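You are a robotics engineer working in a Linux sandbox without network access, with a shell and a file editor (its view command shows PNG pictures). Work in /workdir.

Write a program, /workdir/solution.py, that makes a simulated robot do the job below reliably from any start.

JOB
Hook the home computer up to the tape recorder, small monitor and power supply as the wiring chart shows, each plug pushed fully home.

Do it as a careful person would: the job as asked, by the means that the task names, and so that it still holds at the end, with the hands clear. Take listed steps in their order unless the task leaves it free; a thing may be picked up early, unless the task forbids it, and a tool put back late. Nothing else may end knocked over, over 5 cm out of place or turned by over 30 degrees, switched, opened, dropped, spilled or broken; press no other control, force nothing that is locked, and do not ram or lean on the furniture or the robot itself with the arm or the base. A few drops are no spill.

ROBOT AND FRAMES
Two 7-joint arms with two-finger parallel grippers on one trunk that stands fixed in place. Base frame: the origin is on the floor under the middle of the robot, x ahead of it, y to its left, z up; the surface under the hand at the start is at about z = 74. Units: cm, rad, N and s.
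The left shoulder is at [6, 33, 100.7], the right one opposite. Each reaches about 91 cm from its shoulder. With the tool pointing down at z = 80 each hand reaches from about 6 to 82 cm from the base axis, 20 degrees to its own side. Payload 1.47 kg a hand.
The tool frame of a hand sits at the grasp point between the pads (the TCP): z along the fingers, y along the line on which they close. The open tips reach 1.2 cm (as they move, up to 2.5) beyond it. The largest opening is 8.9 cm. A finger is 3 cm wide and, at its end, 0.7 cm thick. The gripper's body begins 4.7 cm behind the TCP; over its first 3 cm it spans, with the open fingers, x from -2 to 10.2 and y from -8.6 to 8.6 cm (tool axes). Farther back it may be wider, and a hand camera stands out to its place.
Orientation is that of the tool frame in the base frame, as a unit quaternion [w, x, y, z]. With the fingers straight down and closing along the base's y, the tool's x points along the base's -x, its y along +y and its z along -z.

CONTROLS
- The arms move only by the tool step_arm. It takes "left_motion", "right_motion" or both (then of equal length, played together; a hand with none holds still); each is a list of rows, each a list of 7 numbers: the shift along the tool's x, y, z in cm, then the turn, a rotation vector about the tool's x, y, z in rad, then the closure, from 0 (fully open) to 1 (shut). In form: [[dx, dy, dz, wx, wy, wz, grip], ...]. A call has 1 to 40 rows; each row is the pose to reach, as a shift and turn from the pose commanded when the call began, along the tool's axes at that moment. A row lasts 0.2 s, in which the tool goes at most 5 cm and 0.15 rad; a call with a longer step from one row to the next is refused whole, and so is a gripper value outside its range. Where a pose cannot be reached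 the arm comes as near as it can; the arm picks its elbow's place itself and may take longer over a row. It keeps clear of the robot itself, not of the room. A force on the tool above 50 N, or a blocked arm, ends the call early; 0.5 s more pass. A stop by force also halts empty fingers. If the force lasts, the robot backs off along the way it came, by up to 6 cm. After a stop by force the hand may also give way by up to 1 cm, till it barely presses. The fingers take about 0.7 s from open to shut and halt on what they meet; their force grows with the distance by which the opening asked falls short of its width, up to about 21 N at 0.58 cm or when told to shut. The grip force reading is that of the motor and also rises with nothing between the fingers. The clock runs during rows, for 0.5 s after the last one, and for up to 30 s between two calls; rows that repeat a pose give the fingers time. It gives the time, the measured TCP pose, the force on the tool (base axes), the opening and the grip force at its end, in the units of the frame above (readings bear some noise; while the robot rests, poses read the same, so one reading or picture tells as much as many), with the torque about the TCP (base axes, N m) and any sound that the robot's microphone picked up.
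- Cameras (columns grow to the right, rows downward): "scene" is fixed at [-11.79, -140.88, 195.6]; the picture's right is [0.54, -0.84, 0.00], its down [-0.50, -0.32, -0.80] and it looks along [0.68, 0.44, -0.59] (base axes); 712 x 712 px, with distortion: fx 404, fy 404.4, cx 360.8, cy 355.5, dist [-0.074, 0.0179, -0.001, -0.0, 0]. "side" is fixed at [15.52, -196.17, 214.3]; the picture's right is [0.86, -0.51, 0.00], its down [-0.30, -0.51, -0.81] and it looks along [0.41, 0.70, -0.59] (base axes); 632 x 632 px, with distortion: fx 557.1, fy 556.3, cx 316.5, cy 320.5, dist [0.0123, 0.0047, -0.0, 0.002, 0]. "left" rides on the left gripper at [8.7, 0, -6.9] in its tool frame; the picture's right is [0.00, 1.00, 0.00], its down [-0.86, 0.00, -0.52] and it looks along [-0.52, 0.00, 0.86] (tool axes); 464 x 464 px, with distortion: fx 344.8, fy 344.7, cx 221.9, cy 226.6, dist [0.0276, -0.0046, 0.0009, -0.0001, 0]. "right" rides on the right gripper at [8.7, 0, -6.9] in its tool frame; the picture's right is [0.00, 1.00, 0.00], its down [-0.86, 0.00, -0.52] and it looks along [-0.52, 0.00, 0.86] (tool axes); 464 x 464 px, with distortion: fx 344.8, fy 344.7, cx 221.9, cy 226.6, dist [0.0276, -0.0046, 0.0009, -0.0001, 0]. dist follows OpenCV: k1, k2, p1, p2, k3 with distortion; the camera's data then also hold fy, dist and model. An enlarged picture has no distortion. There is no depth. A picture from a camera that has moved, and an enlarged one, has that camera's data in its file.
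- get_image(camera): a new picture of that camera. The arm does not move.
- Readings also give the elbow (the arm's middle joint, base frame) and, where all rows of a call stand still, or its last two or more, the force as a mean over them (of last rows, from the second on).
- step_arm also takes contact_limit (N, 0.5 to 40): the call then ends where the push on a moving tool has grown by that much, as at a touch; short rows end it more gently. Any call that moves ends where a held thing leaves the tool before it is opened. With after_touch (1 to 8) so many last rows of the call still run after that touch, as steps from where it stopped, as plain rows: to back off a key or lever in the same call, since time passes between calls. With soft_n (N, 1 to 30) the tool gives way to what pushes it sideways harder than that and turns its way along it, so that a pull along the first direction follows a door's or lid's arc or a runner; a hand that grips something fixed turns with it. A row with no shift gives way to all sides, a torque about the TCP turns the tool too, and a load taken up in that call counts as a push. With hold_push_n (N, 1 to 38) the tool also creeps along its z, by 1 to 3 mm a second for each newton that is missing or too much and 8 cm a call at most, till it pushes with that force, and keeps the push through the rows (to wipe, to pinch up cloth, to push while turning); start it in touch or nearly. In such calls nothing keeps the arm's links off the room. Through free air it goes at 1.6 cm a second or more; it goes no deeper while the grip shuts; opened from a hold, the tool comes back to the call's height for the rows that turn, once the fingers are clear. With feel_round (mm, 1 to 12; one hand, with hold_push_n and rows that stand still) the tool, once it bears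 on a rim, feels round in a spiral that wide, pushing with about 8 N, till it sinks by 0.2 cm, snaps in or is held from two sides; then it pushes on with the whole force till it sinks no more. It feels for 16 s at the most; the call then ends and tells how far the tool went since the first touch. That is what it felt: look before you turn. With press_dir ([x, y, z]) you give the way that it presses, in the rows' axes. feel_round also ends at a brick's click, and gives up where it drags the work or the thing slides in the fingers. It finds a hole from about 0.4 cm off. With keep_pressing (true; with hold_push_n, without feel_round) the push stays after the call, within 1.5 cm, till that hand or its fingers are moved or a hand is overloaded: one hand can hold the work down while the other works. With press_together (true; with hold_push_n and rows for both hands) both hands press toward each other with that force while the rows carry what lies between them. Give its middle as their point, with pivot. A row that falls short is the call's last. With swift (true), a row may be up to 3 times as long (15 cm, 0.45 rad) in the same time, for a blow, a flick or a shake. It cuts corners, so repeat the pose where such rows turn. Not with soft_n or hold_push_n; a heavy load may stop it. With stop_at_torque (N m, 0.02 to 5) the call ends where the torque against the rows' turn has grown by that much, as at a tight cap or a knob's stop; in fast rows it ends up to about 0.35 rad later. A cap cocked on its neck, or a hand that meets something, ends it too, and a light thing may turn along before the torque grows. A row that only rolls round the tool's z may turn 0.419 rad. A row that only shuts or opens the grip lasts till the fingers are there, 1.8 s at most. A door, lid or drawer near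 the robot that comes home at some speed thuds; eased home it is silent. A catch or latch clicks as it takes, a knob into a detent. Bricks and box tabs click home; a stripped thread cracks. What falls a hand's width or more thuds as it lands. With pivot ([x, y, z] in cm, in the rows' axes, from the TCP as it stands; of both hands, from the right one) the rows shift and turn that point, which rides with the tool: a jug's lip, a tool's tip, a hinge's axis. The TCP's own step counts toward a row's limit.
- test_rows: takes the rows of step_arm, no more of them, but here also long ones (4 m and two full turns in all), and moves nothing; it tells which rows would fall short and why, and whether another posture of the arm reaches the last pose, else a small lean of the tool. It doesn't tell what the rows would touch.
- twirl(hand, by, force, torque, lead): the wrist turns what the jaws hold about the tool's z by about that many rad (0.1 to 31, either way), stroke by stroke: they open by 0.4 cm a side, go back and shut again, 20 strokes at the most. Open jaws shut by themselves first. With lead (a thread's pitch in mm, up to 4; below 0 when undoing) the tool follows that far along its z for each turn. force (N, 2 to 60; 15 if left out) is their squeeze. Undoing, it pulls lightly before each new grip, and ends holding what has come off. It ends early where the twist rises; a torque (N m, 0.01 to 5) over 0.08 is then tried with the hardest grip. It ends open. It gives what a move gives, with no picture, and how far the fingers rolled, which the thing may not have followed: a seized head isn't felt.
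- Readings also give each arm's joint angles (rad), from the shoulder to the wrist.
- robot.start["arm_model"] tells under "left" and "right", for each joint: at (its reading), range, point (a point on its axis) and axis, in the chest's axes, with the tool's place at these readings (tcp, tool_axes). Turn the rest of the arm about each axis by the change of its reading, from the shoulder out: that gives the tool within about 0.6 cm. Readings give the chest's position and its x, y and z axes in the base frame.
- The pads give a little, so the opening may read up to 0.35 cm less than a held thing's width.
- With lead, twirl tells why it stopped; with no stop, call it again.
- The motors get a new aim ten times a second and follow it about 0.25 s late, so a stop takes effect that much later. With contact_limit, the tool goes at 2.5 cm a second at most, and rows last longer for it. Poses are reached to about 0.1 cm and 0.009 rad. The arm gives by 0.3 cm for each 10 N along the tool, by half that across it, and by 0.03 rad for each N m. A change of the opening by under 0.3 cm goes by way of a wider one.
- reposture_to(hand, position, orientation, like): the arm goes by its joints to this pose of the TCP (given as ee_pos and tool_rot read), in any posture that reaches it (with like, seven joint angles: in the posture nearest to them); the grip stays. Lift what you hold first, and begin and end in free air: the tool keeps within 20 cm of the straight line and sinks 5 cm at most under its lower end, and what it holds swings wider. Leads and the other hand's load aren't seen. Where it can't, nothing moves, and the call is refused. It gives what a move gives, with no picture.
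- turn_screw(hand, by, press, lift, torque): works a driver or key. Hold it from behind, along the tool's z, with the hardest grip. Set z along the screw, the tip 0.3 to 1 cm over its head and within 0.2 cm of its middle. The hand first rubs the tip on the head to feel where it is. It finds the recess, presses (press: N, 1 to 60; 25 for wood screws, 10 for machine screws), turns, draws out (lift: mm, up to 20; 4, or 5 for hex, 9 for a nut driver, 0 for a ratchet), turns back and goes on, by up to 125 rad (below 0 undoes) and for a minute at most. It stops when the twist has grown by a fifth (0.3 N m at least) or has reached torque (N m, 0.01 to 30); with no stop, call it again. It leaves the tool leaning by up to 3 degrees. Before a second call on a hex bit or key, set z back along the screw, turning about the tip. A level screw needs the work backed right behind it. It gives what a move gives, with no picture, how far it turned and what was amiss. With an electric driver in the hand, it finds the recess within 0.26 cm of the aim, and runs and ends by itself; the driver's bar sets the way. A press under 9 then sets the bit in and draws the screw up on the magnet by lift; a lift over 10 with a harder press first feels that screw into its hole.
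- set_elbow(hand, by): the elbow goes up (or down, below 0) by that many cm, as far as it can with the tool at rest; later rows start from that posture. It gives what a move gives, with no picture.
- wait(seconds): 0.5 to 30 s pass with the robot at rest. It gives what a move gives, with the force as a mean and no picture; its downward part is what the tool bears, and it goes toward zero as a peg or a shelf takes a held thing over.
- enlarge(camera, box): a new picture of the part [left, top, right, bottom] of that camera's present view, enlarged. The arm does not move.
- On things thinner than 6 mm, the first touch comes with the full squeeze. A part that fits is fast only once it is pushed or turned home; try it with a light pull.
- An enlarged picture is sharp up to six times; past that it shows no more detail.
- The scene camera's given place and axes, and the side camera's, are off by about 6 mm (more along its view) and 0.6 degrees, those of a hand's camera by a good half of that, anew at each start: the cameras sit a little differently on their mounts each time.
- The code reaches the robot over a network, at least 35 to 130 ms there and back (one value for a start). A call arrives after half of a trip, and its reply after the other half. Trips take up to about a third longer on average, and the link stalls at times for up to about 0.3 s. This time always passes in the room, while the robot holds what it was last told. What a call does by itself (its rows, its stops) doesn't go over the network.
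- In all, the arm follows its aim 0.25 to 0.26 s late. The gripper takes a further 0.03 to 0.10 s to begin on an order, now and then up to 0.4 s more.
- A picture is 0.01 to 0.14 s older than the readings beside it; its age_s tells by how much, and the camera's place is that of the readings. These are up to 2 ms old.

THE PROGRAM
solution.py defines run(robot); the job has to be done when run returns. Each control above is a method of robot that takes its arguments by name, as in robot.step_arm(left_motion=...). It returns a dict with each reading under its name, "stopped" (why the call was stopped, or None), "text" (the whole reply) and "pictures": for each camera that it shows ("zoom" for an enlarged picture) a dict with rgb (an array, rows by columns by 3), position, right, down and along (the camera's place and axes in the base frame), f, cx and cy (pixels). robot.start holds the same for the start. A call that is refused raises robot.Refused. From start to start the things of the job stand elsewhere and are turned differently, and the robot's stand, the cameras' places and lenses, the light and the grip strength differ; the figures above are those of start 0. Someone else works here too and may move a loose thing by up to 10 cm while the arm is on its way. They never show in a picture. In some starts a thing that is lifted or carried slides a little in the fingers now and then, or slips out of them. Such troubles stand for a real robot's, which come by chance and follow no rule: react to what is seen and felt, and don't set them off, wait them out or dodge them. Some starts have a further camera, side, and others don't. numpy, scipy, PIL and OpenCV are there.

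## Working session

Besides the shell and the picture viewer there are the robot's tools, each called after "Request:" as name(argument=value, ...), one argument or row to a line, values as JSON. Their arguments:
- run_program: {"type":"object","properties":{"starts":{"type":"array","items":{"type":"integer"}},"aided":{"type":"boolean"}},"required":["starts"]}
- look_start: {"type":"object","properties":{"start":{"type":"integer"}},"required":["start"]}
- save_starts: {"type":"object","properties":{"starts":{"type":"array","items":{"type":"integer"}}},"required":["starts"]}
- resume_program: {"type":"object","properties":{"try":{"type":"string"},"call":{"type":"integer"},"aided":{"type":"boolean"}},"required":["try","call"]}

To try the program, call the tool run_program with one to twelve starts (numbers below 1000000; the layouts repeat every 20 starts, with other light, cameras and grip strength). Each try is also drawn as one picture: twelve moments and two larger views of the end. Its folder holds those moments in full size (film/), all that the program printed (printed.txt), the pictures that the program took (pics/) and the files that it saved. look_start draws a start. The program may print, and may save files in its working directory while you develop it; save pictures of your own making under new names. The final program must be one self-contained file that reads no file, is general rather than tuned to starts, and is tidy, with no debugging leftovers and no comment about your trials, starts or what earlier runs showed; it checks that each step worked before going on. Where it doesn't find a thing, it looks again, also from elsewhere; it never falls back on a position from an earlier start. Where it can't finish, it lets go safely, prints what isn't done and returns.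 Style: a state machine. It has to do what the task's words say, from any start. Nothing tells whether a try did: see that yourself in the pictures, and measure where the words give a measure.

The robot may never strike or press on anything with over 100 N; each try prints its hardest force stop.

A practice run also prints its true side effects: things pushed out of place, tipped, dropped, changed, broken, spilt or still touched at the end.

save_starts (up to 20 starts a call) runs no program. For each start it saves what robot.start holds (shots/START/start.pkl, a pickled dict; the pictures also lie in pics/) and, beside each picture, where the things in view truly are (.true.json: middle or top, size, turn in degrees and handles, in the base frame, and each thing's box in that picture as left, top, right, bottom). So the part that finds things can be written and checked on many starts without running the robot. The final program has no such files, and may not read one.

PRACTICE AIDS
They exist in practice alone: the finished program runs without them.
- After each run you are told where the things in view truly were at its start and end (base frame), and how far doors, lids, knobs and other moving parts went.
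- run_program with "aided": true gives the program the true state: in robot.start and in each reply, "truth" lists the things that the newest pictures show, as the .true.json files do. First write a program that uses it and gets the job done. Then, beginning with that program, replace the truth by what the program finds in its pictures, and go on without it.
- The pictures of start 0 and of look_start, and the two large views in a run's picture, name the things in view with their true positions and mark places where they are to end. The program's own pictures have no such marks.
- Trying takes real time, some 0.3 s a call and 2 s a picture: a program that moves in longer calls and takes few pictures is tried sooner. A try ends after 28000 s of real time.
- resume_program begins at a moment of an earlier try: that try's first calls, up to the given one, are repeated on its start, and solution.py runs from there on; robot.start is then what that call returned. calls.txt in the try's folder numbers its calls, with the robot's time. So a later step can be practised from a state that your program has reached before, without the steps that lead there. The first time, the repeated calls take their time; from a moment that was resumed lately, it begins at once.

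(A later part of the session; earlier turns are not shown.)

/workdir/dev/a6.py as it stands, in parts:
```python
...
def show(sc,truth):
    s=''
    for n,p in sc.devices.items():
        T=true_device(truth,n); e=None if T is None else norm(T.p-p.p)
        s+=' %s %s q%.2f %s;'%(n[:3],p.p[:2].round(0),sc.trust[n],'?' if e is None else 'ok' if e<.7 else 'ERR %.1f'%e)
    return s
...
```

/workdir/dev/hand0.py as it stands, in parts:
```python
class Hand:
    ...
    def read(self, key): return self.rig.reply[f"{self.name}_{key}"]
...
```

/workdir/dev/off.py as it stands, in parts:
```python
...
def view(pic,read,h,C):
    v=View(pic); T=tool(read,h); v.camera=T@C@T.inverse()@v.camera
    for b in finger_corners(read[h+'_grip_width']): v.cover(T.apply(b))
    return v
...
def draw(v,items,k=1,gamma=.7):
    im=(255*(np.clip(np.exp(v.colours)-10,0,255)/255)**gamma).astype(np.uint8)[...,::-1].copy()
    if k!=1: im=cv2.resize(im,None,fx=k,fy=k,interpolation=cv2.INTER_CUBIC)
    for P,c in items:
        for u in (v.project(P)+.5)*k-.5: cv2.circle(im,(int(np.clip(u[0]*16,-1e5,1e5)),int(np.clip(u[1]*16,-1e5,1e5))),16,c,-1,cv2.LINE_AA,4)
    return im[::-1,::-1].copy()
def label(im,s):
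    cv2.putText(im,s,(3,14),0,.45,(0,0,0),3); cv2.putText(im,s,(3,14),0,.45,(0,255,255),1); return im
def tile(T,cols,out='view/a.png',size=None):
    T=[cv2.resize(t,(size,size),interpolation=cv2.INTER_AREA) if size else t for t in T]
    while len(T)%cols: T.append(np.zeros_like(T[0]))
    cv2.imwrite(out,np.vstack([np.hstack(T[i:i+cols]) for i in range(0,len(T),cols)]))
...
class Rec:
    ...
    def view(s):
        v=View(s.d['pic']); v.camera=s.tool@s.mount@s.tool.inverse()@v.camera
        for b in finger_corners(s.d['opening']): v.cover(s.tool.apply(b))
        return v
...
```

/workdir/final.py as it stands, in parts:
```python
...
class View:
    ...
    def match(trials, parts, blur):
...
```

```bash
cd /workdir; cat > dev/lg.sh <<'E'
#!/bin/bash
# lg.sh RUN FROM TO  (call numbers)
d=$(ls -d /workdir/runs/$1 | head -1); f=$d/printed.txt; [ -f $d/log.txt ] && f=$d/log.txt
awk -v a=$2 -v b=$3 '{ if (match($0,/^   #[0-9]+/)) c=substr($0,5,RLENGTH-4)+0; else if (match($0,/ call [0-9]+/)) c=substr($0,RSTART+6,RLENGTH-6)+0; if (c>=a && c<=b) print }' $f | cut -c1-${4:-210}
E
chmod +x dev/lg.sh; dev/lg.sh '010*104' 84 185
```

```text
   #84 step l 3 p [57.21 21.25 79.34] F [-10.6   1.7  -0.6] w 1.40/28  
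   #85 step l 3 p [57.41 21.31 79.4 ] F [-10.2   3.3  -2.7] w 1.40/28  
   #86 step l 3 p [57.41 21.3  79.4 ] F [-17.4   4.   -2.4] w 1.40/28  
RELEASE white/computer/EAR call 86 t 160 rt 321
   #87 step l 2 p [57.41 21.3  79.4 ] F [-3.3  0.1  1. ] w 1.40/28  
   #88 step l 4 p [57.49 21.24 79.41] F [-0.4 -0.2 -0.3] w 2.59/0  
   #89 step l 6 p [56.87 21.29 84.36] F [-0.4  0.5  0.9] w 2.59/0  
VERIFY white/computer/EAR call 89 t 164 rt 326
   v024   track ['[58.94 10.65 74.  ] -2.6 (err [-0.02 -0.19  0.  ] 0.4)']
   v025   ring None False true err False
   refit 0.7s [59.23 21.27 77.  ] -2.7 (err [-0.17  0.01  0.02] -0.7 tp -1) m 0.43 shift [0.11 0.12 0.  ] pitch -0.0 roll 7
   seated [-0.19  0.12  0.  ]
The white plug is in the computer's EAR socket.
   TRUE gap [array([-0.11, -0.07, -0.02])] snap True
CHOOSE white/computer/EAR call 91 t 164 rt 329
   plan 0.1s None
CHOOSE red/recorder/MIC call 91 t 164 rt 329
   plan 0.3s ('left', array([6., 0., 0.]), (2.5, 0.35), -65, True)
APPROACH red/recorder/MIC call 91 t 164 rt 330
   #92 step l 5 p [53.88 21.24 89.98] F [-0.9  0.4 -0.6] w 2.59/0  
   #93 repo l [-1.5 -1.   1.4  2.1  1.   1.3  2.6] p [52.46 20.67 92.76] F [-0.6  0.2 -0.5] w 2.59/0  
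   #94 step l 4 p [52.41 20.74 85.6 ] F [ 0.7  0.3 -0.3] w 2.59/0  
   v026   track ['[58.49 34.54 74.  ] -0.5 (err [-0.06  0.04  0.  ] -0.5)']
   plugs 0.3s red [54.95 20.58 74.6 ] -9.1 (err [-0.03 -0.02  0.  ] 0.9) q1.42
GRASP red/recorder/MIC call 95 t 170 rt 336
   #96 step l 4 p [52.68 20.98 79.08] F [-0.5  0.8  0.3] w 2.59/0  
   v027   refit 0.3s [54.93 20.62 74.6 ] -10.0 (err [-0.06  0.02  0.  ] -0.0) m 0.33 shift [-0.03  0.04  0.  ] pitch 0.0 roll 0
   #98 step l 6 p [52.85 21.03 76.75] F [0.6 0.7 0. ] w 2.59/0  
   #99 step l 4 p [52.86 21.04 76.75] F [1.  1.1 0.6] w 1.46/28  
   v028   refit 1.8s [55.03 20.82 74.67] -6.6 (err [0.03 0.14 0.07] 3.4) m 0.31 shift [0.07 0.17 0.08] pitch 0.4 roll 18
   held [54.99 20.83 74.71] -6.6 (err [-0.02  0.14  0.11] 3.4)
CARRY red/recorder/MIC call 100 t 177 rt 351
   #101 step l 23 p [52.76 21.44 81.89] F [-1.5 -0.8 -1.9] w 1.46/28 stopped in row 7 (left hand): the force on the tool changed by as much as was asked 
LAY_DOWN red/recorder/MIC call 101 t 182 rt 362
   #102 step l 21 p [47.21 30.96 80.87] F [ 4.3 -4.8 -1.3] w 1.46/28 stopped in row 15 (left hand): the force on the tool changed by as much as was asked 
   #103 step l 14 p [47.39 31.18 77.13] F [ 2.9 -2.1  0. ] w 1.46/28 stopped in row 14 (left hand): the force on the tool changed by as much as was asked 
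   #104 step l 4 p [47.37 31.21 77.12] F [ 4.  -1.1  1.3] w 2.51/0  
   #105 step l 8 p [44.14 31.6  89.97] F [-0.5  0.6  0.4] w 2.51/0  
   v029   track ['[58.49 34.54 74.  ] -0.5 (err [ 5.66 -1.4   0.  ] 5.5)']
   plugs 0.5s red [49.36 31.   74.6 ] 0.9 (err [-0.24 -0.01  0.  ] -0.1) q1.70
CHOOSE red/recorder/MIC call 106 t 196 rt 393
SURVEY red/recorder/MIC call 106 t 196 rt 393
   #107 repo l [-0.9 -1.2  0.7  2.6  0.8  1.5  2.5] p [35.01 29.82 99.97] F [-0.2 -0.1 -0.3] w 2.51/0  
   #108 step l 4 p [34.93 29.82 99.98] F [ 0.6 -0.1  0.6] w 8.88/0  
   calib left True [-0.18 -0.22  0.12]
   v030   v031   v032   devices 3.5s rec [52.87 36.58 74.  ] -6.4 (err [-0.14  0.04  0.  ] -0.4) q0.36; com [55.64 13.04 74.  ] -2.8 (err [-0.12 -0.01  0.  ] 0.2) q0.39; mon [ 57.93 -27.99  74.  ] -0.8 (err [-0
   wall 50.47842574365517
   plugs 1.5s black [52.22  0.25 74.6 ] -0.2 (err [-0.58 -0.25  0.  ] -0.2) q2.07; [ 46.32 -47.49  74.6 ] 176.2 (err [ -6.48 -47.99   0.  ] 176.2) q0.87
   plugs 1.5s red [49.22 31.13 74.6 ] 1.6 (err [-0.38  0.12  0.  ] 0.6) q1.72
   plugs 1.5s yellow [ 45.67 -17.45  74.6 ] -20.7 (err [-0.4  -0.25  0.  ] -2.7) q1.68; [54.48 12.62 74.6 ] -17.0 (err [-0.35 -0.04  0.  ] 2.0) q1.52
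   #112 repo r [ 1.4 -0.4 -0.4  2.3 -0.4  1.1 -1.9] p [ 31.93  -1.92 100.04] F [ 0.1 -0.1  0.3] w 0.01/22  
   #113 step r 4 p [31.96 -1.98 99.95] F [ 0.5  0.6 -0.3] w 8.87/0  
   calib right True [-0.22  0.36  0.15]
   v033   v034   v035   devices 2.1s rec [52.87 36.58 74.  ] -6.4 (err [-0.14  0.04  0.  ] -0.4) q0.36; com [55.6  12.97 74.  ] -2.6 (err [-0.16 -0.07  0.  ] 0.4) q0.45; mon [ 57.93 -27.99  74.  ] -0.8 (err [-0
   wall 50.47842574365517
   plugs 1.9s black [ 46.32 -47.49  74.6 ] 176.2 (err [ -6.48 -47.99   0.  ] 176.2) q0.87
   plugs 1.9s red [49.22 31.13 74.6 ] 1.6 (err [-0.38  0.12  0.  ] 0.6) q1.72
   plugs 1.9s yellow [54.62 12.66 74.6 ] -4.7 (err [-0.23  0.05  0.  ] 14.3) q1.78; [ 45.77 -17.34  74.6 ] -15.1 (err [-0.35 -0.12  0.  ] 2.9) q1.74
   #117 repo r [ 1.2 -1.  -0.5  2.6 -0.6  1.3 -2.2] p [ 32.03 -22.04 100.01] F [0.2 0.3 0.6] w 8.87/0  
   calib right True [-0.24  0.35  0.15]
   v036   v037   v038   devices 1.7s rec [52.87 36.58 74.  ] -6.4 (err [-0.14  0.04  0.  ] -0.4) q0.36; com [55.6  13.02 74.  ] -2.4 (err [-0.16 -0.02  0.  ] 0.6) q0.34; mon [ 58.11 -27.96  74.  ] -1.0 (err [0.
   wall 50.47842574365517
   plugs 2.1s black [ 46.32 -47.49  74.6 ] 176.2 (err [ -6.48 -47.99   0.  ] 176.2) q0.87
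   plugs 2.1s red [49.22 31.13 74.6 ] 1.6 (err [-0.38  0.12  0.  ] 0.6) q1.72
   plugs 2.1s yellow [54.62 12.66 74.6 ] -4.7 (err [-0.23  0.05  0.  ] 14.3) q1.78; [ 45.87 -17.37  74.6 ] -20.5 (err [-0.24 -0.12  0.  ] -2.5) q1.65
   #121 repo l [-1.1 -1.   0.7  2.5  0.5  1.6  2.4] p [32.02 35.49 99.99] F [ 0.4 -0.1  1.3] w 8.88/0  
   calib left True [-0.2  -0.2   0.13]
   v039   v040   v041   devices 1.9s rec [52.87 36.59 74.  ] -6.4 (err [-0.14  0.05  0.  ] -0.4) q0.38; com [55.6  13.02 74.  ] -2.4 (err [-0.16 -0.02  0.  ] 0.6) q0.34; mon [ 58.11 -27.96  74.  ] -1.0 (err [0.
   wall 50.286710237486844
   plugs 0.9s black [ 46.32 -47.49  74.6 ] 176.2 (err [ -6.48 -47.99   0.  ] 176.2) q0.87
   plugs 0.9s red [49.23 31.15 74.6 ] 1.2 (err [-0.37  0.14  0.  ] 0.2) q1.65
   plugs 0.9s yellow [54.62 12.66 74.6 ] -4.7 (err [-0.23  0.05  0.  ] 14.3) q1.78; [ 45.87 -17.37  74.6 ] -20.5 (err [-0.24 -0.12  0.  ] -2.5) q1.65
   #125 repo r [ 1.6 -0.2 -0.7  2.1 -0.1  1.3 -2.2] p [ 31.98  -1.96 100.  ] F [ 0.2 -0.2  0.8] w 8.87/0  
   calib right True [-0.22  0.36  0.14]
   v042   v043   v044   devices 1.5s rec [52.87 36.59 74.  ] -6.4 (err [-0.14  0.05  0.  ] -0.4) q0.38; com [55.66 12.98 74.  ] -2.5 (err [-0.11 -0.07  0.  ] 0.5) q0.41; mon [ 58.11 -27.96  74.  ] -1.0 (err [0.
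   wall 50.286710237486844
   plugs 1.3s black [52.43  0.49 74.6 ] 0.1 (err [-0.37 -0.01  0.  ] 0.1) q1.92; [ 46.32 -47.49  74.6 ] 176.2 (err [ -6.48 -47.99   0.  ] 176.2) q0.87
   plugs 1.3s red [49.23 31.15 74.6 ] 1.2 (err [-0.37  0.14  0.  ] 0.2) q1.65
   plugs 1.3s yellow [ 45.87 -17.35  74.6 ] -14.6 (err [-0.24 -0.1   0.  ] 3.4) q1.75
   #129 repo r [ 1.3 -0.8 -0.7  2.4 -0.4  1.5 -2.3] p [ 31.96 -22.01 100.  ] F [ 0.6 -0.4 -0.5] w 8.87/0  
   calib right True [-0.21  0.36  0.13]
   v045   v046   v047   devices 1.7s rec [52.87 36.59 74.  ] -6.4 (err [-0.14  0.05  0.  ] -0.4) q0.38; com [55.66 12.98 74.  ] -2.5 (err [-0.11 -0.07  0.  ] 0.5) q0.41; mon [ 58.18 -27.99  74.  ] -0.7 (err [0.
   wall 50.286710237486844
   plugs 1.1s black [52.43  0.49 74.6 ] 0.1 (err [-0.37 -0.01  0.  ] 0.1) q1.92; [ 46.32 -47.49  74.6 ] 176.2 (err [ -6.48 -47.99   0.  ] 176.2) q0.87
   plugs 1.1s red [49.23 31.15 74.6 ] 1.2 (err [-0.37  0.14  0.  ] 0.2) q1.65
   plugs 1.1s yellow [ 45.83 -17.46  74.6 ] -20.2 (err [-0.25 -0.22  0.  ] -2.2) q1.59
   #133 repo l [-1.1 -0.9  0.9  2.3  0.7  1.4  2.7] p [ 41.68  27.   100.03] F [0.2 1.2 0.1] w 8.88/0  
   calib left True [-0.2  -0.19  0.1 ]
   v048   v049   v050   devices 2.4s rec [52.83 36.49 74.  ] -6.7 (err [-0.17 -0.05  0.  ] -0.7) q0.30; com [55.69 12.92 74.  ] -2.6 (err [-0.07 -0.12  0.  ] 0.4) q0.42; mon [ 58.18 -27.99  74.  ] -0.7 (err [0.
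   wall 50.49188908662606
   plugs 1.4s black [52.43  0.49 74.6 ] 0.1 (err [-0.37 -0.01  0.  ] 0.1) q1.92; [ 46.32 -47.49  74.6 ] 176.2 (err [ -6.48 -47.99   0.  ] 176.2) q0.87
   plugs 1.4s red [49.36 31.04 74.6 ] 0.8 (err [-0.24  0.02  0.  ] -0.2) q1.74
   plugs 1.4s yellow [ 45.83 -17.46  74.6 ] -20.2 (err [-0.25 -0.22  0.  ] -2.2) q1.59; [54.67 12.47 74.6 ] -17.1 (err [-0.12 -0.13  0.  ] 1.9) q1.48
   #137 repo r [ 1.7 -0.4 -1.   2.2 -0.4  1.2 -2.2] p [ 41.72 -11.01 100.02] F [ 0.6 -0.7 -0.1] w 8.87/0  
   calib right True [-0.24  0.34  0.15]
   v051   v052   v053   devices 1.8s rec [52.83 36.49 74.  ] -6.7 (err [-0.17 -0.05  0.  ] -0.7) q0.30; com [55.63 13.01 74.  ] -2.5 (err [-0.13 -0.04  0.  ] 0.5) q0.38; mon [ 58.16 -27.92  74.  ] -0.8 (err [0.
   wall 50.49188908662606
   plugs 1.4s black [52.42  0.53 74.6 ] 0.0 (err [-0.38  0.03  0.  ] 0.0) q1.93; [ 46.32 -47.49  74.6 ] 176.2 (err [ -6.48 -47.99   0.  ] 176.2) q0.87
   plugs 1.4s red [49.36 31.04 74.6 ] 0.8 (err [-0.24  0.02  0.  ] -0.2) q1.74
   plugs 1.4s yellow [ 45.79 -17.28  74.6 ] -18.1 (err [-0.34 -0.06  0.  ] -0.1) q1.78; [51.73 13.23 74.6 ] 171.2 (err [-3.15 -0.36  0.  ] -169.8) q1.10
   #141 repo r [ 1.3 -0.9 -0.9  2.3 -0.7  1.4 -2.4] p [ 41.67 -30.81 100.01] F [ 0.2  1.3 -0.6] w 8.87/0  
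   calib right True [-0.23  0.35  0.14]
   v054   v055   v056   devices 1.9s rec [52.83 36.49 74.  ] -6.7 (err [-0.17 -0.05  0.  ] -0.7) q0.30; com [55.63 13.01 74.  ] -2.5 (err [-0.13 -0.04  0.  ] 0.5) q0.38; mon [ 58.23 -28.04  74.  ] -0.9 (err [ 0
   wall 50.49188908662606
   plugs 1.0s black [52.42  0.53 74.6 ] 0.0 (err [-0.38  0.03  0.  ] 0.0) q1.93
   plugs 1.0s red [49.36 31.04 74.6 ] 0.8 (err [-0.24  0.02  0.  ] -0.2) q1.74
   plugs 1.0s yellow [ 45.79 -17.43  74.6 ] -21.4 (err [-0.3 -0.2  0. ] -3.4) q1.70; [51.73 13.23 74.6 ] 171.2 (err [-3.15 -0.36  0.  ] -169.8) q1.10
   #145 repo l [-1.  -1.3  0.6  2.7  0.7  1.5  2.3] p [31.95 35.52 99.99] F [ 0.4 -0.3  0.4] w 8.88/0  
   calib left True [-0.17 -0.2   0.12]
   v057   v058   v059   devices 2.6s rec [52.81 36.58 74.  ] -5.5 (err [-0.2   0.04  0.  ] 0.5) q0.39; com [55.55 13.1  74.  ] -3.0 (err [-0.22  0.05  0.  ] -0.0) q0.40; mon [ 58.23 -28.04  74.  ] -0.9 (err [ 0
   wall 50.58247180153171
   plugs 3.4s black [52.42  0.53 74.6 ] 0.0 (err [-0.38  0.03  0.  ] 0.0) q1.93
   plugs 3.4s red [49.09 31.16 74.6 ] 1.1 (err [-0.51  0.15  0.  ] 0.1) q1.68
   plugs 3.4s yellow [ 45.79 -17.43  74.6 ] -21.4 (err [-0.3 -0.2  0. ] -3.4) q1.70; [54.26 12.78 74.6 ] -19.9 (err [-0.61  0.04  0.  ] -0.9) q1.47
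   #149 repo r [ 2.  -0.2 -0.8  2.1 -0.4  1.1 -1.8] p [ 32.03   5.32 100.07] F [-0.3  0.2 -0.2] w 8.87/0  
   calib right True [-0.25  0.35  0.1 ]
   v060   v061   v062   devices 2.8s rec [52.81 36.58 74.  ] -5.5 (err [-0.2   0.04  0.  ] 0.5) q0.39; com [55.63 13.02 74.  ] -2.4 (err [-0.13 -0.03  0.  ] 0.6) q0.45; mon [ 58.23 -28.04  74.  ] -0.9 (err [ 0.
   wall 50.58247180153171
   plugs 4.1s black 
   plugs 4.1s red [48.99 31.27 74.6 ] 2.1 (err [-0.61  0.26  0.  ] 1.1) q1.58
   plugs 4.1s yellow [54.72 12.83 74.6 ] -4.6 (err [-0.19  0.24  0.  ] 14.4) q1.79; [ 45.98 -17.17  74.6 ] -15.0 (err [-0.19  0.11  0.  ] 3.0) q1.77
   #153 repo r [ 1.5 -0.9 -0.6  2.6 -0.7  1.3 -1.9] p [ 32.1  -14.98 100.07] F [-0.3  0.2 -0.3] w 8.87/0  
   calib right True [-0.23  0.34  0.14]
   v063   v064   v065   devices 1.8s rec [52.81 36.58 74.  ] -5.5 (err [-0.2   0.04  0.  ] 0.5) q0.39; com [55.54 12.97 74.  ] -2.4 (err [-0.22 -0.08  0.  ] 0.6) q0.35; mon [ 58.09 -27.93  74.  ] 0.0 (err [-0.0
   wall 50.58247180153171
   plugs 2.6s black 
   plugs 2.6s red [48.99 31.27 74.6 ] 2.1 (err [-0.61  0.26  0.  ] 1.1) q1.58
   plugs 2.6s yellow [54.32 12.4  74.6 ] -12.6 (err [-0.43 -0.3   0.  ] 6.4) q1.79; [ 45.72 -17.39  74.6 ] -19.0 (err [-0.37 -0.18  0.  ] -1.0) q1.72
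CHOOSE red/recorder/MIC call 156 t 270 rt 543
   plan 0.3s ('left', array([20., 12.,  0.]), (2.7666666666666666, 0.35), -65, True)
APPROACH red/recorder/MIC call 156 t 270 rt 543
   #157 repo r [ 1.  -1.1 -0.5  2.4 -0.5  1.6 -2.7] p [ 32.09 -33.93 108.03] F [-0.2 -0.9  0.3] w 8.87/0  
   #158 step l 4 p [31.97 35.51 99.99] F [-0.3  1.  -0.2] w 2.77/0  
   #159 repo l [-1.2 -1.1  1.2  2.6  1.1  1.1  2.7] p [46.42 30.92 92.92] F [-0.7 -0.2  0.6] w 2.77/0  
   #160 step l 4 p [46.33 30.89 85.96] F [ 0.6 -0.4 -0.3] w 2.77/0  
   v066   track ['[52.86 36.44 74.  ] -6.6 (err [-0.14 -0.1   0.  ] -0.6)']
   plugs 1.3s red [49.49 31.03 74.6 ] 1.2 (err [-0.11  0.01  0.  ] 0.2) q1.73
GRASP red/recorder/MIC call 161 t 282 rt 554
   #162 step l 4 p [46.85 30.67 79.42] F [-0.9 -0.8 -0.1] w 2.77/0  
   v067   refit 0.3s [49.55 31.07 74.6 ] 1.1 (err [-0.05  0.05  0.  ] 0.1) m 0.29 shift [0.06 0.05 0.  ] pitch 0.0 roll 0
   #164 step l 6 p [46.92 30.78 77.01] F [-0.1  0.1  0.3] w 2.77/0  
   #165 step l 4 p [46.92 30.78 77.04] F [-0.2 -0.3  0.7] w 1.38/28  
   v068   refit 1.4s [49.33 31.21 74.65] 3.8 (err [-0.26  0.26  0.05] 0.8) m 0.30 shift [-0.22 -0.11  0.05] pitch 0.0 roll -34
   held [49.21 31.18 74.71] 3.8 (err [-0.38  0.24  0.11] 0.8)
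LAY_DOWN red/recorder/MIC call 166 t 290 rt 569
   #167 step l 24 p [46.09 31.89 81.74] F [ 0.  -0.4 -0.4] w 0.00/22 stopped in row 8 (left hand): the held thing left the tool 
   #168 step l 4 p [46.09 31.84 81.74] F [-0.5 -0.9  0. ] w 2.81/0  
   #169 step l 6 p [43.08 31.77 90.  ] F [ 0.8  1.4 -0.3] w 2.81/0  
   v069   track ['[52.82 36.53 74.  ] -6.6 (err [-0.19 -0.02  0.  ] -0.6)']
   plugs 1.1s red [48.93 29.27 74.6 ] -5.5 (err [-0.26 -0.02  0.  ] 1.5) q1.43
CHOOSE red/recorder/MIC call 170 t 298 rt 585
   plan 0.3s ('left', array([6., 0., 0.]), (2.5, 0.35), -55, True)
APPROACH red/computer/MIC call 170 t 298 rt 586
   #171 step l 4 p [43.1  31.79 89.98] F [-0.4  0.4  0.2] w 2.47/0  
   #172 repo l [-1.4 -0.9  1.2  2.4  0.9  1.2  2.4] p [46.87 29.52 92.67] F [ 0.4 -0.3 -0.8] w 2.47/0  
   #173 step l 4 p [46.9  29.48 85.72] F [-0.1  0.1  0.5] w 2.47/0  
   v070   track ['[55.77 12.9  74.  ] -2.8 (err [ 0.02 -0.14  0.  ] 0.2)']
   plugs 0.5s red [49.12 29.25 74.6 ] -6.4 (err [-0.07 -0.01  0.  ] 0.6) q1.80
GRASP red/computer/MIC call 174 t 304 rt 592
   #175 step l 4 p [47.14 29.62 79.31] F [ 0.4  0.6 -0.2] w 2.47/0  
   v071   refit 0.2s [49.12 29.27 74.6 ] -6.5 (err [-0.08  0.    0.  ] 0.5) m 0.44 shift [-0.    0.01  0.  ] pitch 0.0 roll 0
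   #177 step l 6 p [47.08 29.55 77.02] F [-0.5  1.2  1.6] w 2.53/0 stopped in row 6 (left hand): the force on the tool changed by as much as was asked 
   #178 step l 4 p [47.16 29.51 77.1 ] F [-0.5 -1.5  4.2] w 1.33/27  
   v072   refit 1.4s [49.18 29.22 74.61] -7.9 (err [-0.   -0.01  0.01] 0.1) m 0.40 shift [ 0.07 -0.06  0.01] pitch 0.2 roll -5
   held [49.14 29.22 74.65] -7.9 (err [-0.04 -0.02  0.05] 0.1)
CARRY red/computer/MIC call 179 t 312 rt 609
   #180 step l 19 p [47.   29.56 78.05] F [-0.3 -0.4  0.6] w 0.00/22 stopped in row 2 (left hand): the held thing left the tool 
LAY_DOWN red/computer/MIC call 180 t 315 rt 616
   #181 step l 4 p [47.01 29.56 78.04] F [-0.7  1.1  0.8] w 2.47/0  
   #182 step l 7 p [44.   29.51 89.89] F [-0.2 -0.5 -0.2] w 2.47/0  
   v073   track ['[55.66 12.92 74.  ] -2.9 (err [-0.1  -0.12  0.  ] 0.1)']
   plugs 0.5s red [49.   29.41 74.6 ] -7.4 (err [-0.3   0.04  0.  ] 0.6) q1.83
CHOOSE red/computer/MIC call 183 t 318 rt 624
   plan 0.3s ('left', array([6., 0., 0.]), (2.5, 0.35), -55, True)
APPROACH red/computer/MIC call 183 t 318 rt 624
   #184 repo l [-1.4 -0.9  1.2  2.3  0.9  1.2  2.4] p [46.92 29.67 92.73] F [ 0.6  0.  -0.2] w 2.47/0  
   #185 step l 4 p [46.91 29.73 85.75] F [-0.4  0.3 -0.2] w 2.47/0  
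   v074   track ['[55.77 12.9  74.  ] -2.8 (err [ 0.01 -0.13  0.  ] 0.2)']
   plugs 0.5s red [49.09 29.43 74.6 ] -6.9 (err [-0.21  0.07  0.  ] 1.1) q1.79
```

```bash
cd /workdir; export OMP_NUM_THREADS=1 OPENBLAS_NUM_THREADS=1; cat > dev/show.py <<'E'
exec(open('dev/off.py').read())
# show.py RUN n n n ...
d=glob.glob('runs/'+sys.argv[1])[0]
T=[]
for n in sys.argv[2:]:
    if ':' in n: dd,n=n.split(':'); d=glob.glob('runs/'+dd)[0]
    r=Rec('%s/v%03d.pkl'%(d,int(n))); T.append(label(draw(r.view(),[]),d[-3:]+' '+n+' '+r.state))
tile(T,min(len(T),4 if len(T)>6 else 3),size=400 if len(T)>6 else 464)
E
python3 dev/show.py '010*104' 4 26 27 29 32 66
```

```text
(no output)
```

View /workdir/view/a.png

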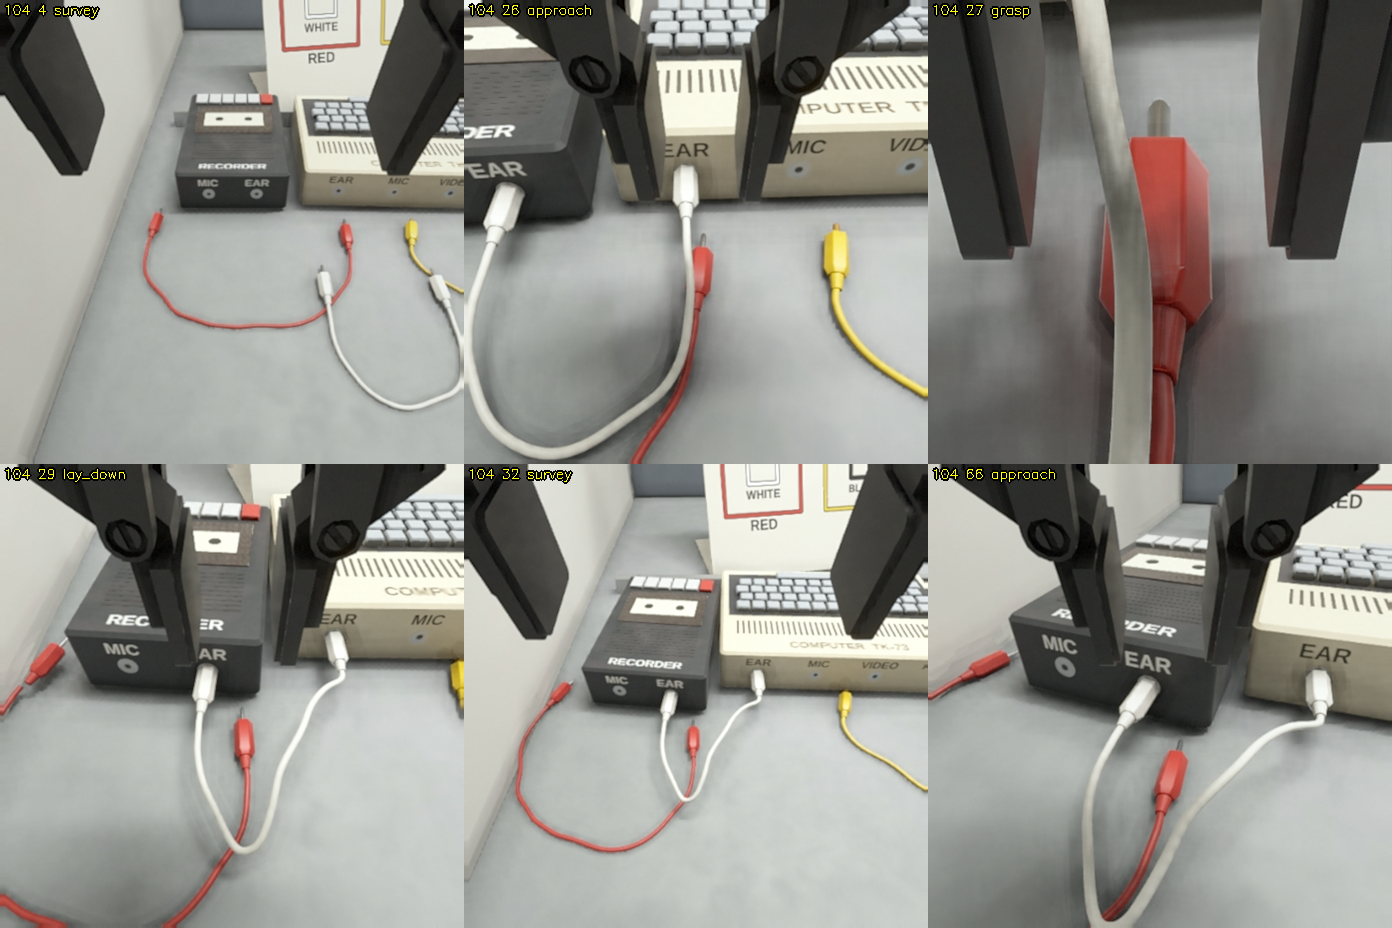

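```bash
cd /workdir; dev/lg.sh '010*112' 21 80 170 | grep -v "calib\|wall\|plugs .* \(black\|yellow\|red\)"
```

```text
   #21 step r 8 p [ 34.73 -19.67  89.99] F [ 0.2 -0.5  0. ] w 0.00/22  
CHOOSE None call 21 t 65 rt 168
   plan 0.2s ('left', array([6., 0., 0.]), (2.5, 0.35), -55, True)
APPROACH white/recorder/EAR call 21 t 65 rt 169
   #22 repo r [ 0.8 -1.1 -0.5  2.4 -0.5  1.6 -2.8] p [ 31.96 -33.95 108.03] F [-0.8  0.3 -0.4] w 0.00/23  
   #23 step l 4 p [ 32.02  32.96 100.  ] F [0.5 0.  0.9] w 2.49/0  
   #24 repo l [-1.1 -0.9  1.   2.6  0.8  1.2  2.5] p [40.4  32.07 92.73] F [0. 1. 0.] w 2.49/0  
   #25 step l 4 p [40.3  32.07 85.72] F [-0.1 -0.5  0.4] w 2.49/0  
   v014   track ['[48.35 33.44 74.  ] 0.8 (err [ 0.1  -0.17  0.  ] -0.2)']
   plugs 1.2s white [42.5  32.32 74.6 ] 3.0 (err [-0.   -0.04  0.  ] -0.0) q1.72; [40.43 20.43 74.6 ] 171.4 (err [-2.66  0.2   0.  ] 168.4) q1.10
GRASP white/recorder/EAR call 26 t 72 rt 176
   #27 step l 4 p [40.34 32.17 79.24] F [0.  0.8 0.2] w 2.49/0  
   v015   refit 0.2s [42.48 32.39 74.6 ] 2.8 (err [-0.01  0.03  0.  ] -0.2) m 0.42 shift [-0.01  0.07  0.  ] pitch 0.0 roll 0
   #29 step l 6 p [40.39 32.26 76.76] F [-0.3  0.2 -0.2] w 2.49/0  
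   #30 step l 4 p [40.39 32.27 76.76] F [ 0.5 -0.2  0.6] w 1.44/27  
   v016   refit 1.3s [42.5  32.38 74.6 ] 2.8 (err [ 0.    0.02 -0.  ] -0.2) m 0.49 shift [ 0.01  0.01 -0.  ] pitch 0.6 roll -0
   held [42.44 32.38 74.64] 2.8 (err [-0.05  0.02  0.04] -0.2)
CARRY white/recorder/EAR call 31 t 80 rt 185
   #32 step l 9 p [40.97 30.34 81.74] F [ 0.5 -0.3 -0.8] w 1.44/28  
   v017   track ['[48.35 33.44 74.  ] 0.8 (err [ 0.1  -0.17  0.  ] -0.2)']
   #34 step l 7 p [43.46 30.36 78.43] F [ 0.1 -0.3  0.2] w 1.44/28  
AIM white/recorder/EAR call 34 t 88 rt 198
   v018   ring [48.44 30.61 77.  ] [0.05 0.17 0.  ] true err [ 0.13 -0.    0.  ]
   refit 0.3s [45.51 30.36 76.29] 0.7 (err [0.01 0.04 0.02] -0.3 tp -1) m 0.55 shift [ 0.01 -0.03  0.  ] pitch -0.2 roll 0
   held [45.5  30.4  76.29] 0.8 (err [0.   0.08 0.02] -0.2 tp -1)
PUSH white/recorder/EAR call 35 t 88 rt 199
   #36 step l 4 p [44.72 30.59 79.09] F [-0.2  0.2 -1. ] w 1.44/28  
   #37 step l 2 p [44.64 30.53 79.2 ] F [-0.1  0.2 -0.3] w 1.44/27  
   #38 step l 2 p [44.65 30.53 79.2 ] F [0.7 0.  0.2] w 1.44/28  
   #39 step l 2 p [44.78 30.52 79.11] F [-0.7  0.5  0.2] w 1.44/28  
   #40 step l 3 p [45.03 30.57 79.13] F [ 0.4 -0.5  0.6] w 1.44/28  
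   #41 step l 3 p [45.06 30.58 79.14] F [-4.5  0.3  2.4] w 1.44/27  
   #42 step l 3 p [45.45 30.54 79.21] F [-2.2 -1.6  3.1] w 1.38/28  
   #43 step l 3 p [45.62 30.54 79.23] F [-2.4 -1.3  1. ] w 1.38/29  
   #44 step l 3 p [45.75 30.58 79.2 ] F [-7.1 -2.2  4.4] w 1.38/28  
   #45 step l 3 p [45.86 30.54 79.24] F [-9.5 -1.5  4. ] w 1.38/28  
   #46 step l 3 p [46.1  30.56 79.23] F [-9.  -1.   2.9] w 1.38/28  
   #47 step l 3 p [46.3  30.56 79.27] F [-8.1 -0.8 -0.2] w 1.38/28  ['heard: snap']
   #48 step l 3 p [46.58 30.56 79.67] F [-10.5  -0.2   7.1] w 0.83/28  
   #49 step l 4 p [46.67 30.59 79.99] F [-1.3 -0.2  0.8] w 2.51/0  
   #50 step l 7 p [43.95 30.5  89.99] F [ 0.2  0.3 -0.1] w 2.48/0  
   v019   track ['[48.39 33.61 74.  ] 0.8 (err [0.04 0.1  0.  ] -0.2)']
   plugs 1.5s white [43.09 20.18 74.6 ] 2.7 (err [-0.02 -0.2   0.  ] -1.3) q1.21; [49.1  30.16 74.6 ] -2.4 (err [ 0.65 -0.38 -2.43] -3.4 tp 1) q0.89
CHOOSE white/recorder/EAR call 51 t 108 rt 231
   plan 0.1s None
CHOOSE white/recorder/EAR call 51 t 108 rt 232
   plan 0.3s ('left', array([6., 0., 0.]), (2.5, 0.35), -65, True)
APPROACH white/recorder/EAR call 51 t 108 rt 232
   #52 repo l [-1.  -1.1  1.1  2.4  1.   1.4  2.8] p [40.97 20.07 92.73] F [ 0.  -0.2 -0.5] w 2.48/0  
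   #53 step l 4 p [41.   20.07 85.76] F [-0.3  0.2 -0.1] w 2.48/0  
   v020   track ['[48.39 33.61 74.  ] 0.8 (err [0.04 0.1  0.  ] -0.2)']
   plugs 0.6s white [43.13 20.3  74.6 ] 3.5 (err [ 0.03 -0.08  0.  ] -0.5) q1.73
GRASP white/recorder/EAR call 54 t 113 rt 236
   #55 step l 4 p [40.98 20.21 79.27] F [-0.6  0.5  0.5] w 2.48/0  
   v021   refit 0.2s [43.14 20.39 74.6 ] 3.3 (err [0.04 0.   0.  ] -0.7) m 0.42 shift [0.01 0.08 0.  ] pitch 0.0 roll 0
   #57 step l 6 p [41.06 20.27 76.7 ] F [0.8 0.  0.3] w 2.48/0  
   #58 step l 4 p [41.05 20.27 76.71] F [-0.1 -0.6 -0.4] w 1.45/28  
   v022   refit 1.4s [43.18 20.39 74.6 ] 3.3 (err [0.08 0.03 0.  ] 0.3) m 0.48 shift [0.04 0.   0.  ] pitch 0.7 roll 0
   held [43.13 20.39 74.64] 3.3 (err [0.03 0.03 0.04] 0.3)
CARRY white/recorder/EAR call 59 t 121 rt 246
   #60 step l 17 p [40.99 30.47 81.7 ] F [-0.3 -0.1  0.7] w 1.33/27  
   v023   track ['[48.39 33.61 74.  ] 0.8 (err [0.04 0.1  0.  ] -0.2)']
   #62 step l 7 p [42.4  30.54 80.02] F [-1.5 -1.3  5.5] w 0.00/22 stopped in row 5 (left hand): the force on the tool changed by as much as was asked 
LAY_DOWN white/recorder/EAR call 62 t 131 rt 263
   #63 step l 4 p [42.43 30.61 80.04] F [-0.8  0.4  0.2] w 2.48/0  
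   #64 step l 6 p [39.4  30.46 89.85] F [ 0.6  0.3 -0.1] w 2.48/0  
   v024   track ['[48.39 33.61 74.  ] 0.8 (err [0.04 0.1  0.  ] -0.2)']
   plugs 0.7s white [41.65 33.86 74.6 ] 101.5 (err [ 0.18 -0.67 -0.15] -3.5 tp -29) q1.33; [48.94 30.52 74.6 ] 8.0 (err [ 0.46 -0.01 -2.36] 7.0 tp 2) q0.69
CHOOSE white/recorder/EAR call 65 t 135 rt 270
   plan 0.3s ('left', array([  0., 195.,   8.]), (2.6285714285714286, -0.2), -42, False)
APPROACH white/recorder/EAR call 65 t 135 rt 271
   #66 repo l [-1.  -0.8  1.   2.6  0.7  1.   1.6] p [41.72 32.23 92.9 ] F [ 0.4  0.4 -0.4] w 2.48/0  
   #67 step l 4 p [41.65 32.22 85.83] F [-0.4 -0.2 -0.4] w 2.48/0  
   v025   track ['[48.35 33.47 74.  ] 0.9 (err [ 0.   -0.04  0.  ] -0.1)']
   plugs 2.1s white [41.37 33.37 74.6 ] 95.7 (err [-0.17 -0.26 -0.35] -9.3 tp -29) q1.19
GRASP white/recorder/EAR call 68 t 140 rt 279
   #69 step l 4 p [41.21 31.76 79.37] F [ 0.5  0.2 -0.5] w 2.48/0  
   v026   refit 0.2s [41.5  33.34 74.6 ] 98.5 (err [-0.23 -0.39 -0.38] -6.5 tp -29) m 0.18 shift [-0.05 -0.13  0.  ] pitch 0.0 roll 0
   #71 step l 7 p [38.21 31.8  90.06] F [ 0.2 -0.1 -1.1] w 2.48/0  
   v027   track ['[48.35 33.47 74.  ] 0.9 (err [ 0.   -0.04  0.  ] -0.1)']
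   plugs 0.8s white [41.46 33.41 74.6 ] 96.9 (err [-0.16 -0.37 -0.34] -8.1 tp -29) q1.57; [48.43 29.31 74.6 ] -4.8 (err [-0.07 -1.21 -2.34] -5.8 tp 2) q0.72
   held [39.18 30.18 87.81] -68.4 (err [-8.78  2.68  9.99] -173.4 tp -29)
CHOOSE white/recorder/EAR call 72 t 148 rt 288
   plan 0.6s ('left', array([ 14., 195.,   0.]), (2.6285714285714286, -0.2), -42, False)
APPROACH white/recorder/EAR call 72 t 148 rt 289
   #73 repo l [-1.2 -0.7  1.   2.5  0.9  1.3  1.2] p [41.49 32.44 92.84] F [0.5 0.  0.1] w 2.48/0  
   #74 step l 4 p [41.43 32.42 85.83] F [-0.4  0.  -0.6] w 2.48/0  
   v028   track ['[48.35 33.47 74.  ] 0.9 (err [ 0.   -0.04  0.  ] -0.1)']
   plugs 0.8s white [41.43 32.75 74.6 ] 93.4 (err [-0.72 -0.17 -0.65] -11.6 tp -29) q1.41
GRASP white/recorder/EAR call 75 t 152 rt 293
   #76 step l 4 p [41.31 31.72 79.39] F [-0.7  0.2 -0.9] w 2.48/0  
   v029   refit 0.3s [41.54 33.1  74.6 ] 97.4 (err [-0.44 -0.36 -0.5 ] -7.6 tp -29) m 0.15 shift [ 0.34 -0.12  0.  ] pitch 0.0 roll 0
   #78 step l 7 p [38.33 31.79 89.99] F [-0.4  0.1  0.3] w 2.48/0  
   v030   track ['[48.35 33.47 74.  ] 0.9 (err [ 0.   -0.04  0.  ] -0.1)']
   plugs 1.7s white [41.49 33.16 74.6 ] 95.1 (err [-0.38 -0.33 -0.46] -9.9 tp -29) q1.50
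   held [39.09 29.57 88.23] -71.4 (err [-9.48  2.91 10.08] -176.4 tp -29)
CHOOSE white/recorder/EAR call 79 t 159 rt 305
   plan 0.8s ('left', array([ 20., -24.,   0.]), (3.033333333333333, 0.35), -12, True)
APPROACH white/computer/EAR call 79 t 159 rt 306
   #80 step l 4 p [38.33 31.8  89.99] F [-0.3 -0.2 -0.3] w 3.01/0  
```

```bash
cd /workdir; dev/lg.sh '010*108' 38 72 150 | grep -v "calib\|wall\|plugs .* \(black\|yellow\|red\)"; echo ......; dev/lg.sh '010*108' 135 165 150 | grep -v "calib\|wall\|plugs .* \(black\|yellow\|red\)"
```

```text
   #38 step l 4 p [37.51 33.62 76.72] F [0.2 0.1 0.4] w 1.42/28  
   v022   refit 2.2s [39.55 34.31 74.6 ] 17.8 (err [0.12 0.01 0.  ] -0.2) m 0.47 shift [0.07 0.01 0.  ] pitch 1.6 roll -0
   held [39.45 34.28 74.68] 17.8 (err [0.01 0.   0.08] -0.2)
CARRY white/recorder/EAR call 39 t 98 rt 240
   #40 step l 11 p [39.05 32.86 81.58] F [0.6 0.3 0. ] w 0.00/22 stopped in row 9 (left hand): the held thing left the tool 
LAY_DOWN white/recorder/EAR call 40 t 104 rt 247
   #41 step l 4 p [39.   32.88 81.56] F [-0.8 -0.5  0.6] w 2.49/0  
   #42 step l 6 p [36.06 32.76 89.92] F [0.  0.7 0.8] w 2.49/0  
   v023   track ['[48.59 34.52 74.  ] -1.7 (err [0.04 0.02 0.  ] -1.7)']
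   plugs 1.0s white [40.03 33.91 74.6 ] 13.0 (err [ 0.14 -0.09  0.  ] -0.0) q1.73; [43.41 22.78 74.6 ] 17.1 (err [ 0.1  -0.23  0.  ] -0.9) q1.38
CHOOSE white/recorder/EAR call 43 t 108 rt 252
   plan 0.2s ('left', array([6., 0., 0.]), (2.5, 0.35), -55, True)
APPROACH white/recorder/EAR call 43 t 108 rt 253
   #44 repo l [-1.1 -1.   0.9  2.6  0.8  1.2  2.7] p [37.98 33.44 92.78] F [-0.3  0.1 -0.9] w 2.49/0  
   #45 step l 4 p [38.07 33.51 85.82] F [ 0.1 -0.2 -0.3] w 2.49/0  
   v024   track ['[48.59 34.52 74.  ] -1.7 (err [0.04 0.02 0.  ] -1.7)']
   plugs 1.1s white [39.96 33.91 74.6 ] 12.6 (err [ 0.08 -0.08  0.  ] -0.4) q1.69; [40.78 22.36 74.6 ] -175.0 (err [-2.53  0.18  0.  ] 167.0) q1.13
GRASP white/recorder/EAR call 46 t 112 rt 258
   #47 step l 4 p [37.87 33.58 79.47] F [ 0.6 -1.  -0.1] w 2.49/0  
   v025   refit 0.2s [39.91 33.94 74.6 ] 12.9 (err [ 0.04 -0.04  0.  ] -0.1) m 0.43 shift [-0.04  0.04  0.  ] pitch 0.0 roll 0
   #49 step l 6 p [38.01 33.37 76.81] F [ 0.3  0.3 -0.1] w 2.49/0  
   #50 step l 2 p [37.84 33.42 76.8 ] F [-0.5  0.2  0.5] w 2.49/0  
   #51 step l 4 p [37.92 33.4  76.95] F [-0.1 -1.1  4.9] w 1.39/28  
   v026   refit 1.6s [40.12 33.81 74.6 ] 10.7 (err [ 0.14 -0.05 -0.1 ] -0.3) m 0.48 shift [ 0.17 -0.08  0.  ] pitch 1.4 roll 8
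   held [39.98 33.77 74.71] 10.7 (err [-0.   -0.05  0.01] -0.3)
CARRY white/recorder/EAR call 52 t 121 rt 269
   #53 step l 10 p [41.08 31.73 81.98] F [-0.6  0.   0. ] w 1.35/28  
   v027   track ['[48.59 34.52 74.  ] -1.7 (err [0.04 0.02 0.  ] -1.7)']
   #55 step l 7 p [43.6  31.59 78.59] F [-0.4 -0.1 -0.4] w 1.35/28  
AIM white/recorder/EAR call 55 t 130 rt 283
   v028   ring [48.7  31.51 77.  ] [ 0.2  -0.01  0.  ] true err [0.15 0.01 0.  ]
   refit 0.3s [45.52 31.53 76.31] -0.8 (err [-0.08  0.05  0.15] 0.2 tp -2) m 0.52 shift [-0.12  0.01 -0.  ] pitch -1.6 roll 14
   held [45.65 31.51 76.31] -1.6 (err [0.04 0.04 0.15] -0.6 tp -2)
PUSH white/recorder/EAR call 56 t 130 rt 285
   #57 step l 5 p [44.92 31.66 79.21] F [-0.3  0.6 -0.4] w 1.35/28  
   #58 step l 2 p [45.08 31.67 79.3 ] F [-0.4 -0.8  0.1] w 1.35/28  
   #59 step l 2 p [44.98 31.62 79.29] F [ 0.  -0.6 -0.1] w 1.35/27  
   #60 step l 3 p [45.11 31.64 79.33] F [-0.5  0.4  1.1] w 1.35/28  
   #61 step l 3 p [45.13 31.64 79.31] F [-6.6  0.3  2.6] w 1.35/28  
   #62 step l 3 p [45.57 31.57 79.26] F [-0.4 -0.6  0.4] w 0.00/23 stopped in row 3 (left hand): the held thing left the tool 
   #63 step l 4 p [45.57 31.57 79.26] F [-0.7 -1.1  0.1] w 2.48/0  
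   #64 step l 7 p [42.42 31.69 89.94] F [ 0.2 -0.2  0.2] w 2.48/0  
   v029   track ['[48.52 34.42 74.  ] -0.7 (err [-0.03 -0.08  0.  ] -0.7)']
   plugs 1.1s white [46.67 30.43 74.6 ] -15.2 (err [ 0.05 -0.2   0.  ] -2.2) q1.60; [43.34 22.58 74.6 ] 11.3 (err [-0.07 -0.18  0.  ] -1.7) q1.28
CHOOSE white/recorder/EAR call 65 t 142 rt 302
   plan 0.2s ('left', array([6., 0., 0.]), (2.5, 0.35), -42, True)
APPROACH white/recorder/EAR call 65 t 142 rt 302
   #66 repo l [-1.2 -0.7  1.1  2.4  0.7  1.1  2.3] p [44.67 30.96 92.77] F [0.2 0.  0.2] w 2.48/0  
   #67 step l 4 p [44.77 30.96 85.74] F [-0.1  0.7 -0.6] w 2.48/0  
   v030   track ['[48.52 34.46 74.  ] -0.4 (err [-0.03 -0.04  0.  ] -0.4)']
   plugs 1.0s white [46.72 30.48 74.6 ] -15.4 (err [ 0.08 -0.14  0.  ] -2.4) q1.42
GRASP white/recorder/EAR call 68 t 146 rt 307
   #69 step l 4 p [44.61 30.94 79.3 ] F [-0.5  0.1  1. ] w 2.48/0  
   v031   refit 0.2s [46.72 30.56 74.6 ] -13.7 (err [ 0.06 -0.06  0.  ] -0.7) m 0.44 shift [-0.02  0.08  0.  ] pitch 0.0 roll 0
   #71 step l 6 p [44.74 31.01 76.83] F [ 0.1 -0.5  0.7] w 2.48/0  
   #72 step l 2 p [44.68 31.09 76.74] F [0.4 0.5 0.3] w 2.48/0  
......
   #135 step l 4 p [32.   33.15 99.97] F [-0.9 -0.2  0.7] w 8.89/0  
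   v046   v047   v048   devices 2.8s rec [48.72 34.34 74.  ] -0.1 (err [ 0.17 -0.16  0.  ] -0.1) q0.46; com [49.41 10.1  74.  ] -0.9 (err [ 0.06 -0.08
   plugs 1.4s white 
   #139 repo r [ 1.3 -0.4 -0.3  2.4 -0.4  1.1 -2. ] p [ 32.02  -4.81 100.  ] F [0.1 0.5 0. ] w 0.02/22  
   #140 step r 4 p [32.01 -4.83 99.97] F [-0.1 -0.4 -0.6] w 8.87/0  
   v049   v050   v051   devices 2.0s rec [48.72 34.34 74.  ] -0.1 (err [ 0.17 -0.16  0.  ] -0.1) q0.46; com [49.48 10.29 74.  ] -0.6 (err [0.13 0.11 0
   plugs 1.9s white 
   #144 repo r [ 1.  -1.1 -0.5  2.7 -0.6  1.3 -2.3] p [ 31.99 -24.68 100.  ] F [ 0.5  0.7 -0.2] w 8.87/0  
   v052   v053   v054   devices 1.9s rec [48.72 34.34 74.  ] -0.1 (err [ 0.17 -0.16  0.  ] -0.1) q0.46; com [49.4 10.1 74. ] 0.0 (err [ 0.05 -0.08  0.
   plugs 0.8s white 
   #148 repo l [-1.  -1.   0.7  2.5  0.5  1.6  2.5] p [32.02 33.07 99.97] F [ 0.4  0.  -0.3] w 8.89/0  
   v055   v056   v057   devices 1.8s rec [48.67 34.35 74.  ] -0.0 (err [ 0.12 -0.15  0.  ] -0.0) q0.43; com [49.4 10.1 74. ] 0.0 (err [ 0.05 -0.08  0.
   plugs 2.2s white 
   #152 repo r [ 1.4 -0.3 -0.5  2.2 -0.1  1.3 -2.2] p [ 32.    -4.84 100.02] F [-0.4  0.4 -0.1] w 8.87/0  
   v058   v059   v060   devices 1.5s rec [48.67 34.35 74.  ] -0.0 (err [ 0.12 -0.15  0.  ] -0.0) q0.43; com [49.56 10.2  74.  ] -0.8 (err [0.21 0.03 0
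   plugs 2.5s white 
   #156 repo r [ 1.2 -0.8 -0.7  2.5 -0.4  1.5 -2.4] p [ 32.03 -24.77 100.02] F [-0.2 -0.5  0.6] w 8.87/0  
   v061   v062   v063   devices 1.5s rec [48.67 34.35 74.  ] -0.0 (err [ 0.12 -0.15  0.  ] -0.0) q0.43; com [49.56 10.2  74.  ] -0.8 (err [0.21 0.03 0
   plugs 1.8s white 
   #160 repo l [-0.9 -1.1  0.8  2.5  0.7  1.5  2.7] p [35.59 24.18 99.98] F [-0.3 -0.5  0.3] w 8.89/0  
   v064   v065   v066   devices 3.4s rec [48.7  34.38 74.  ] -0.1 (err [ 0.15 -0.12  0.  ] -0.1) q0.43; com [49.55 10.14 74.  ] -0.9 (err [ 0.2  -0.03
   plugs 2.3s white 
   #164 repo r [ 1.4 -0.6 -0.6  2.4 -0.4  1.2 -2.2] p [ 35.53 -13.95 100.03] F [-1.   0.7  0.8] w 8.87/0  
   v067   v068   v069   devices 2.0s rec [48.7  34.38 74.  ] -0.1 (err [ 0.15 -0.12  0.  ] -0.1) q0.43; com [49.5  10.26 74.  ] -0.7 (err [0.15 0.08 0
   plugs 0.9s white 
```

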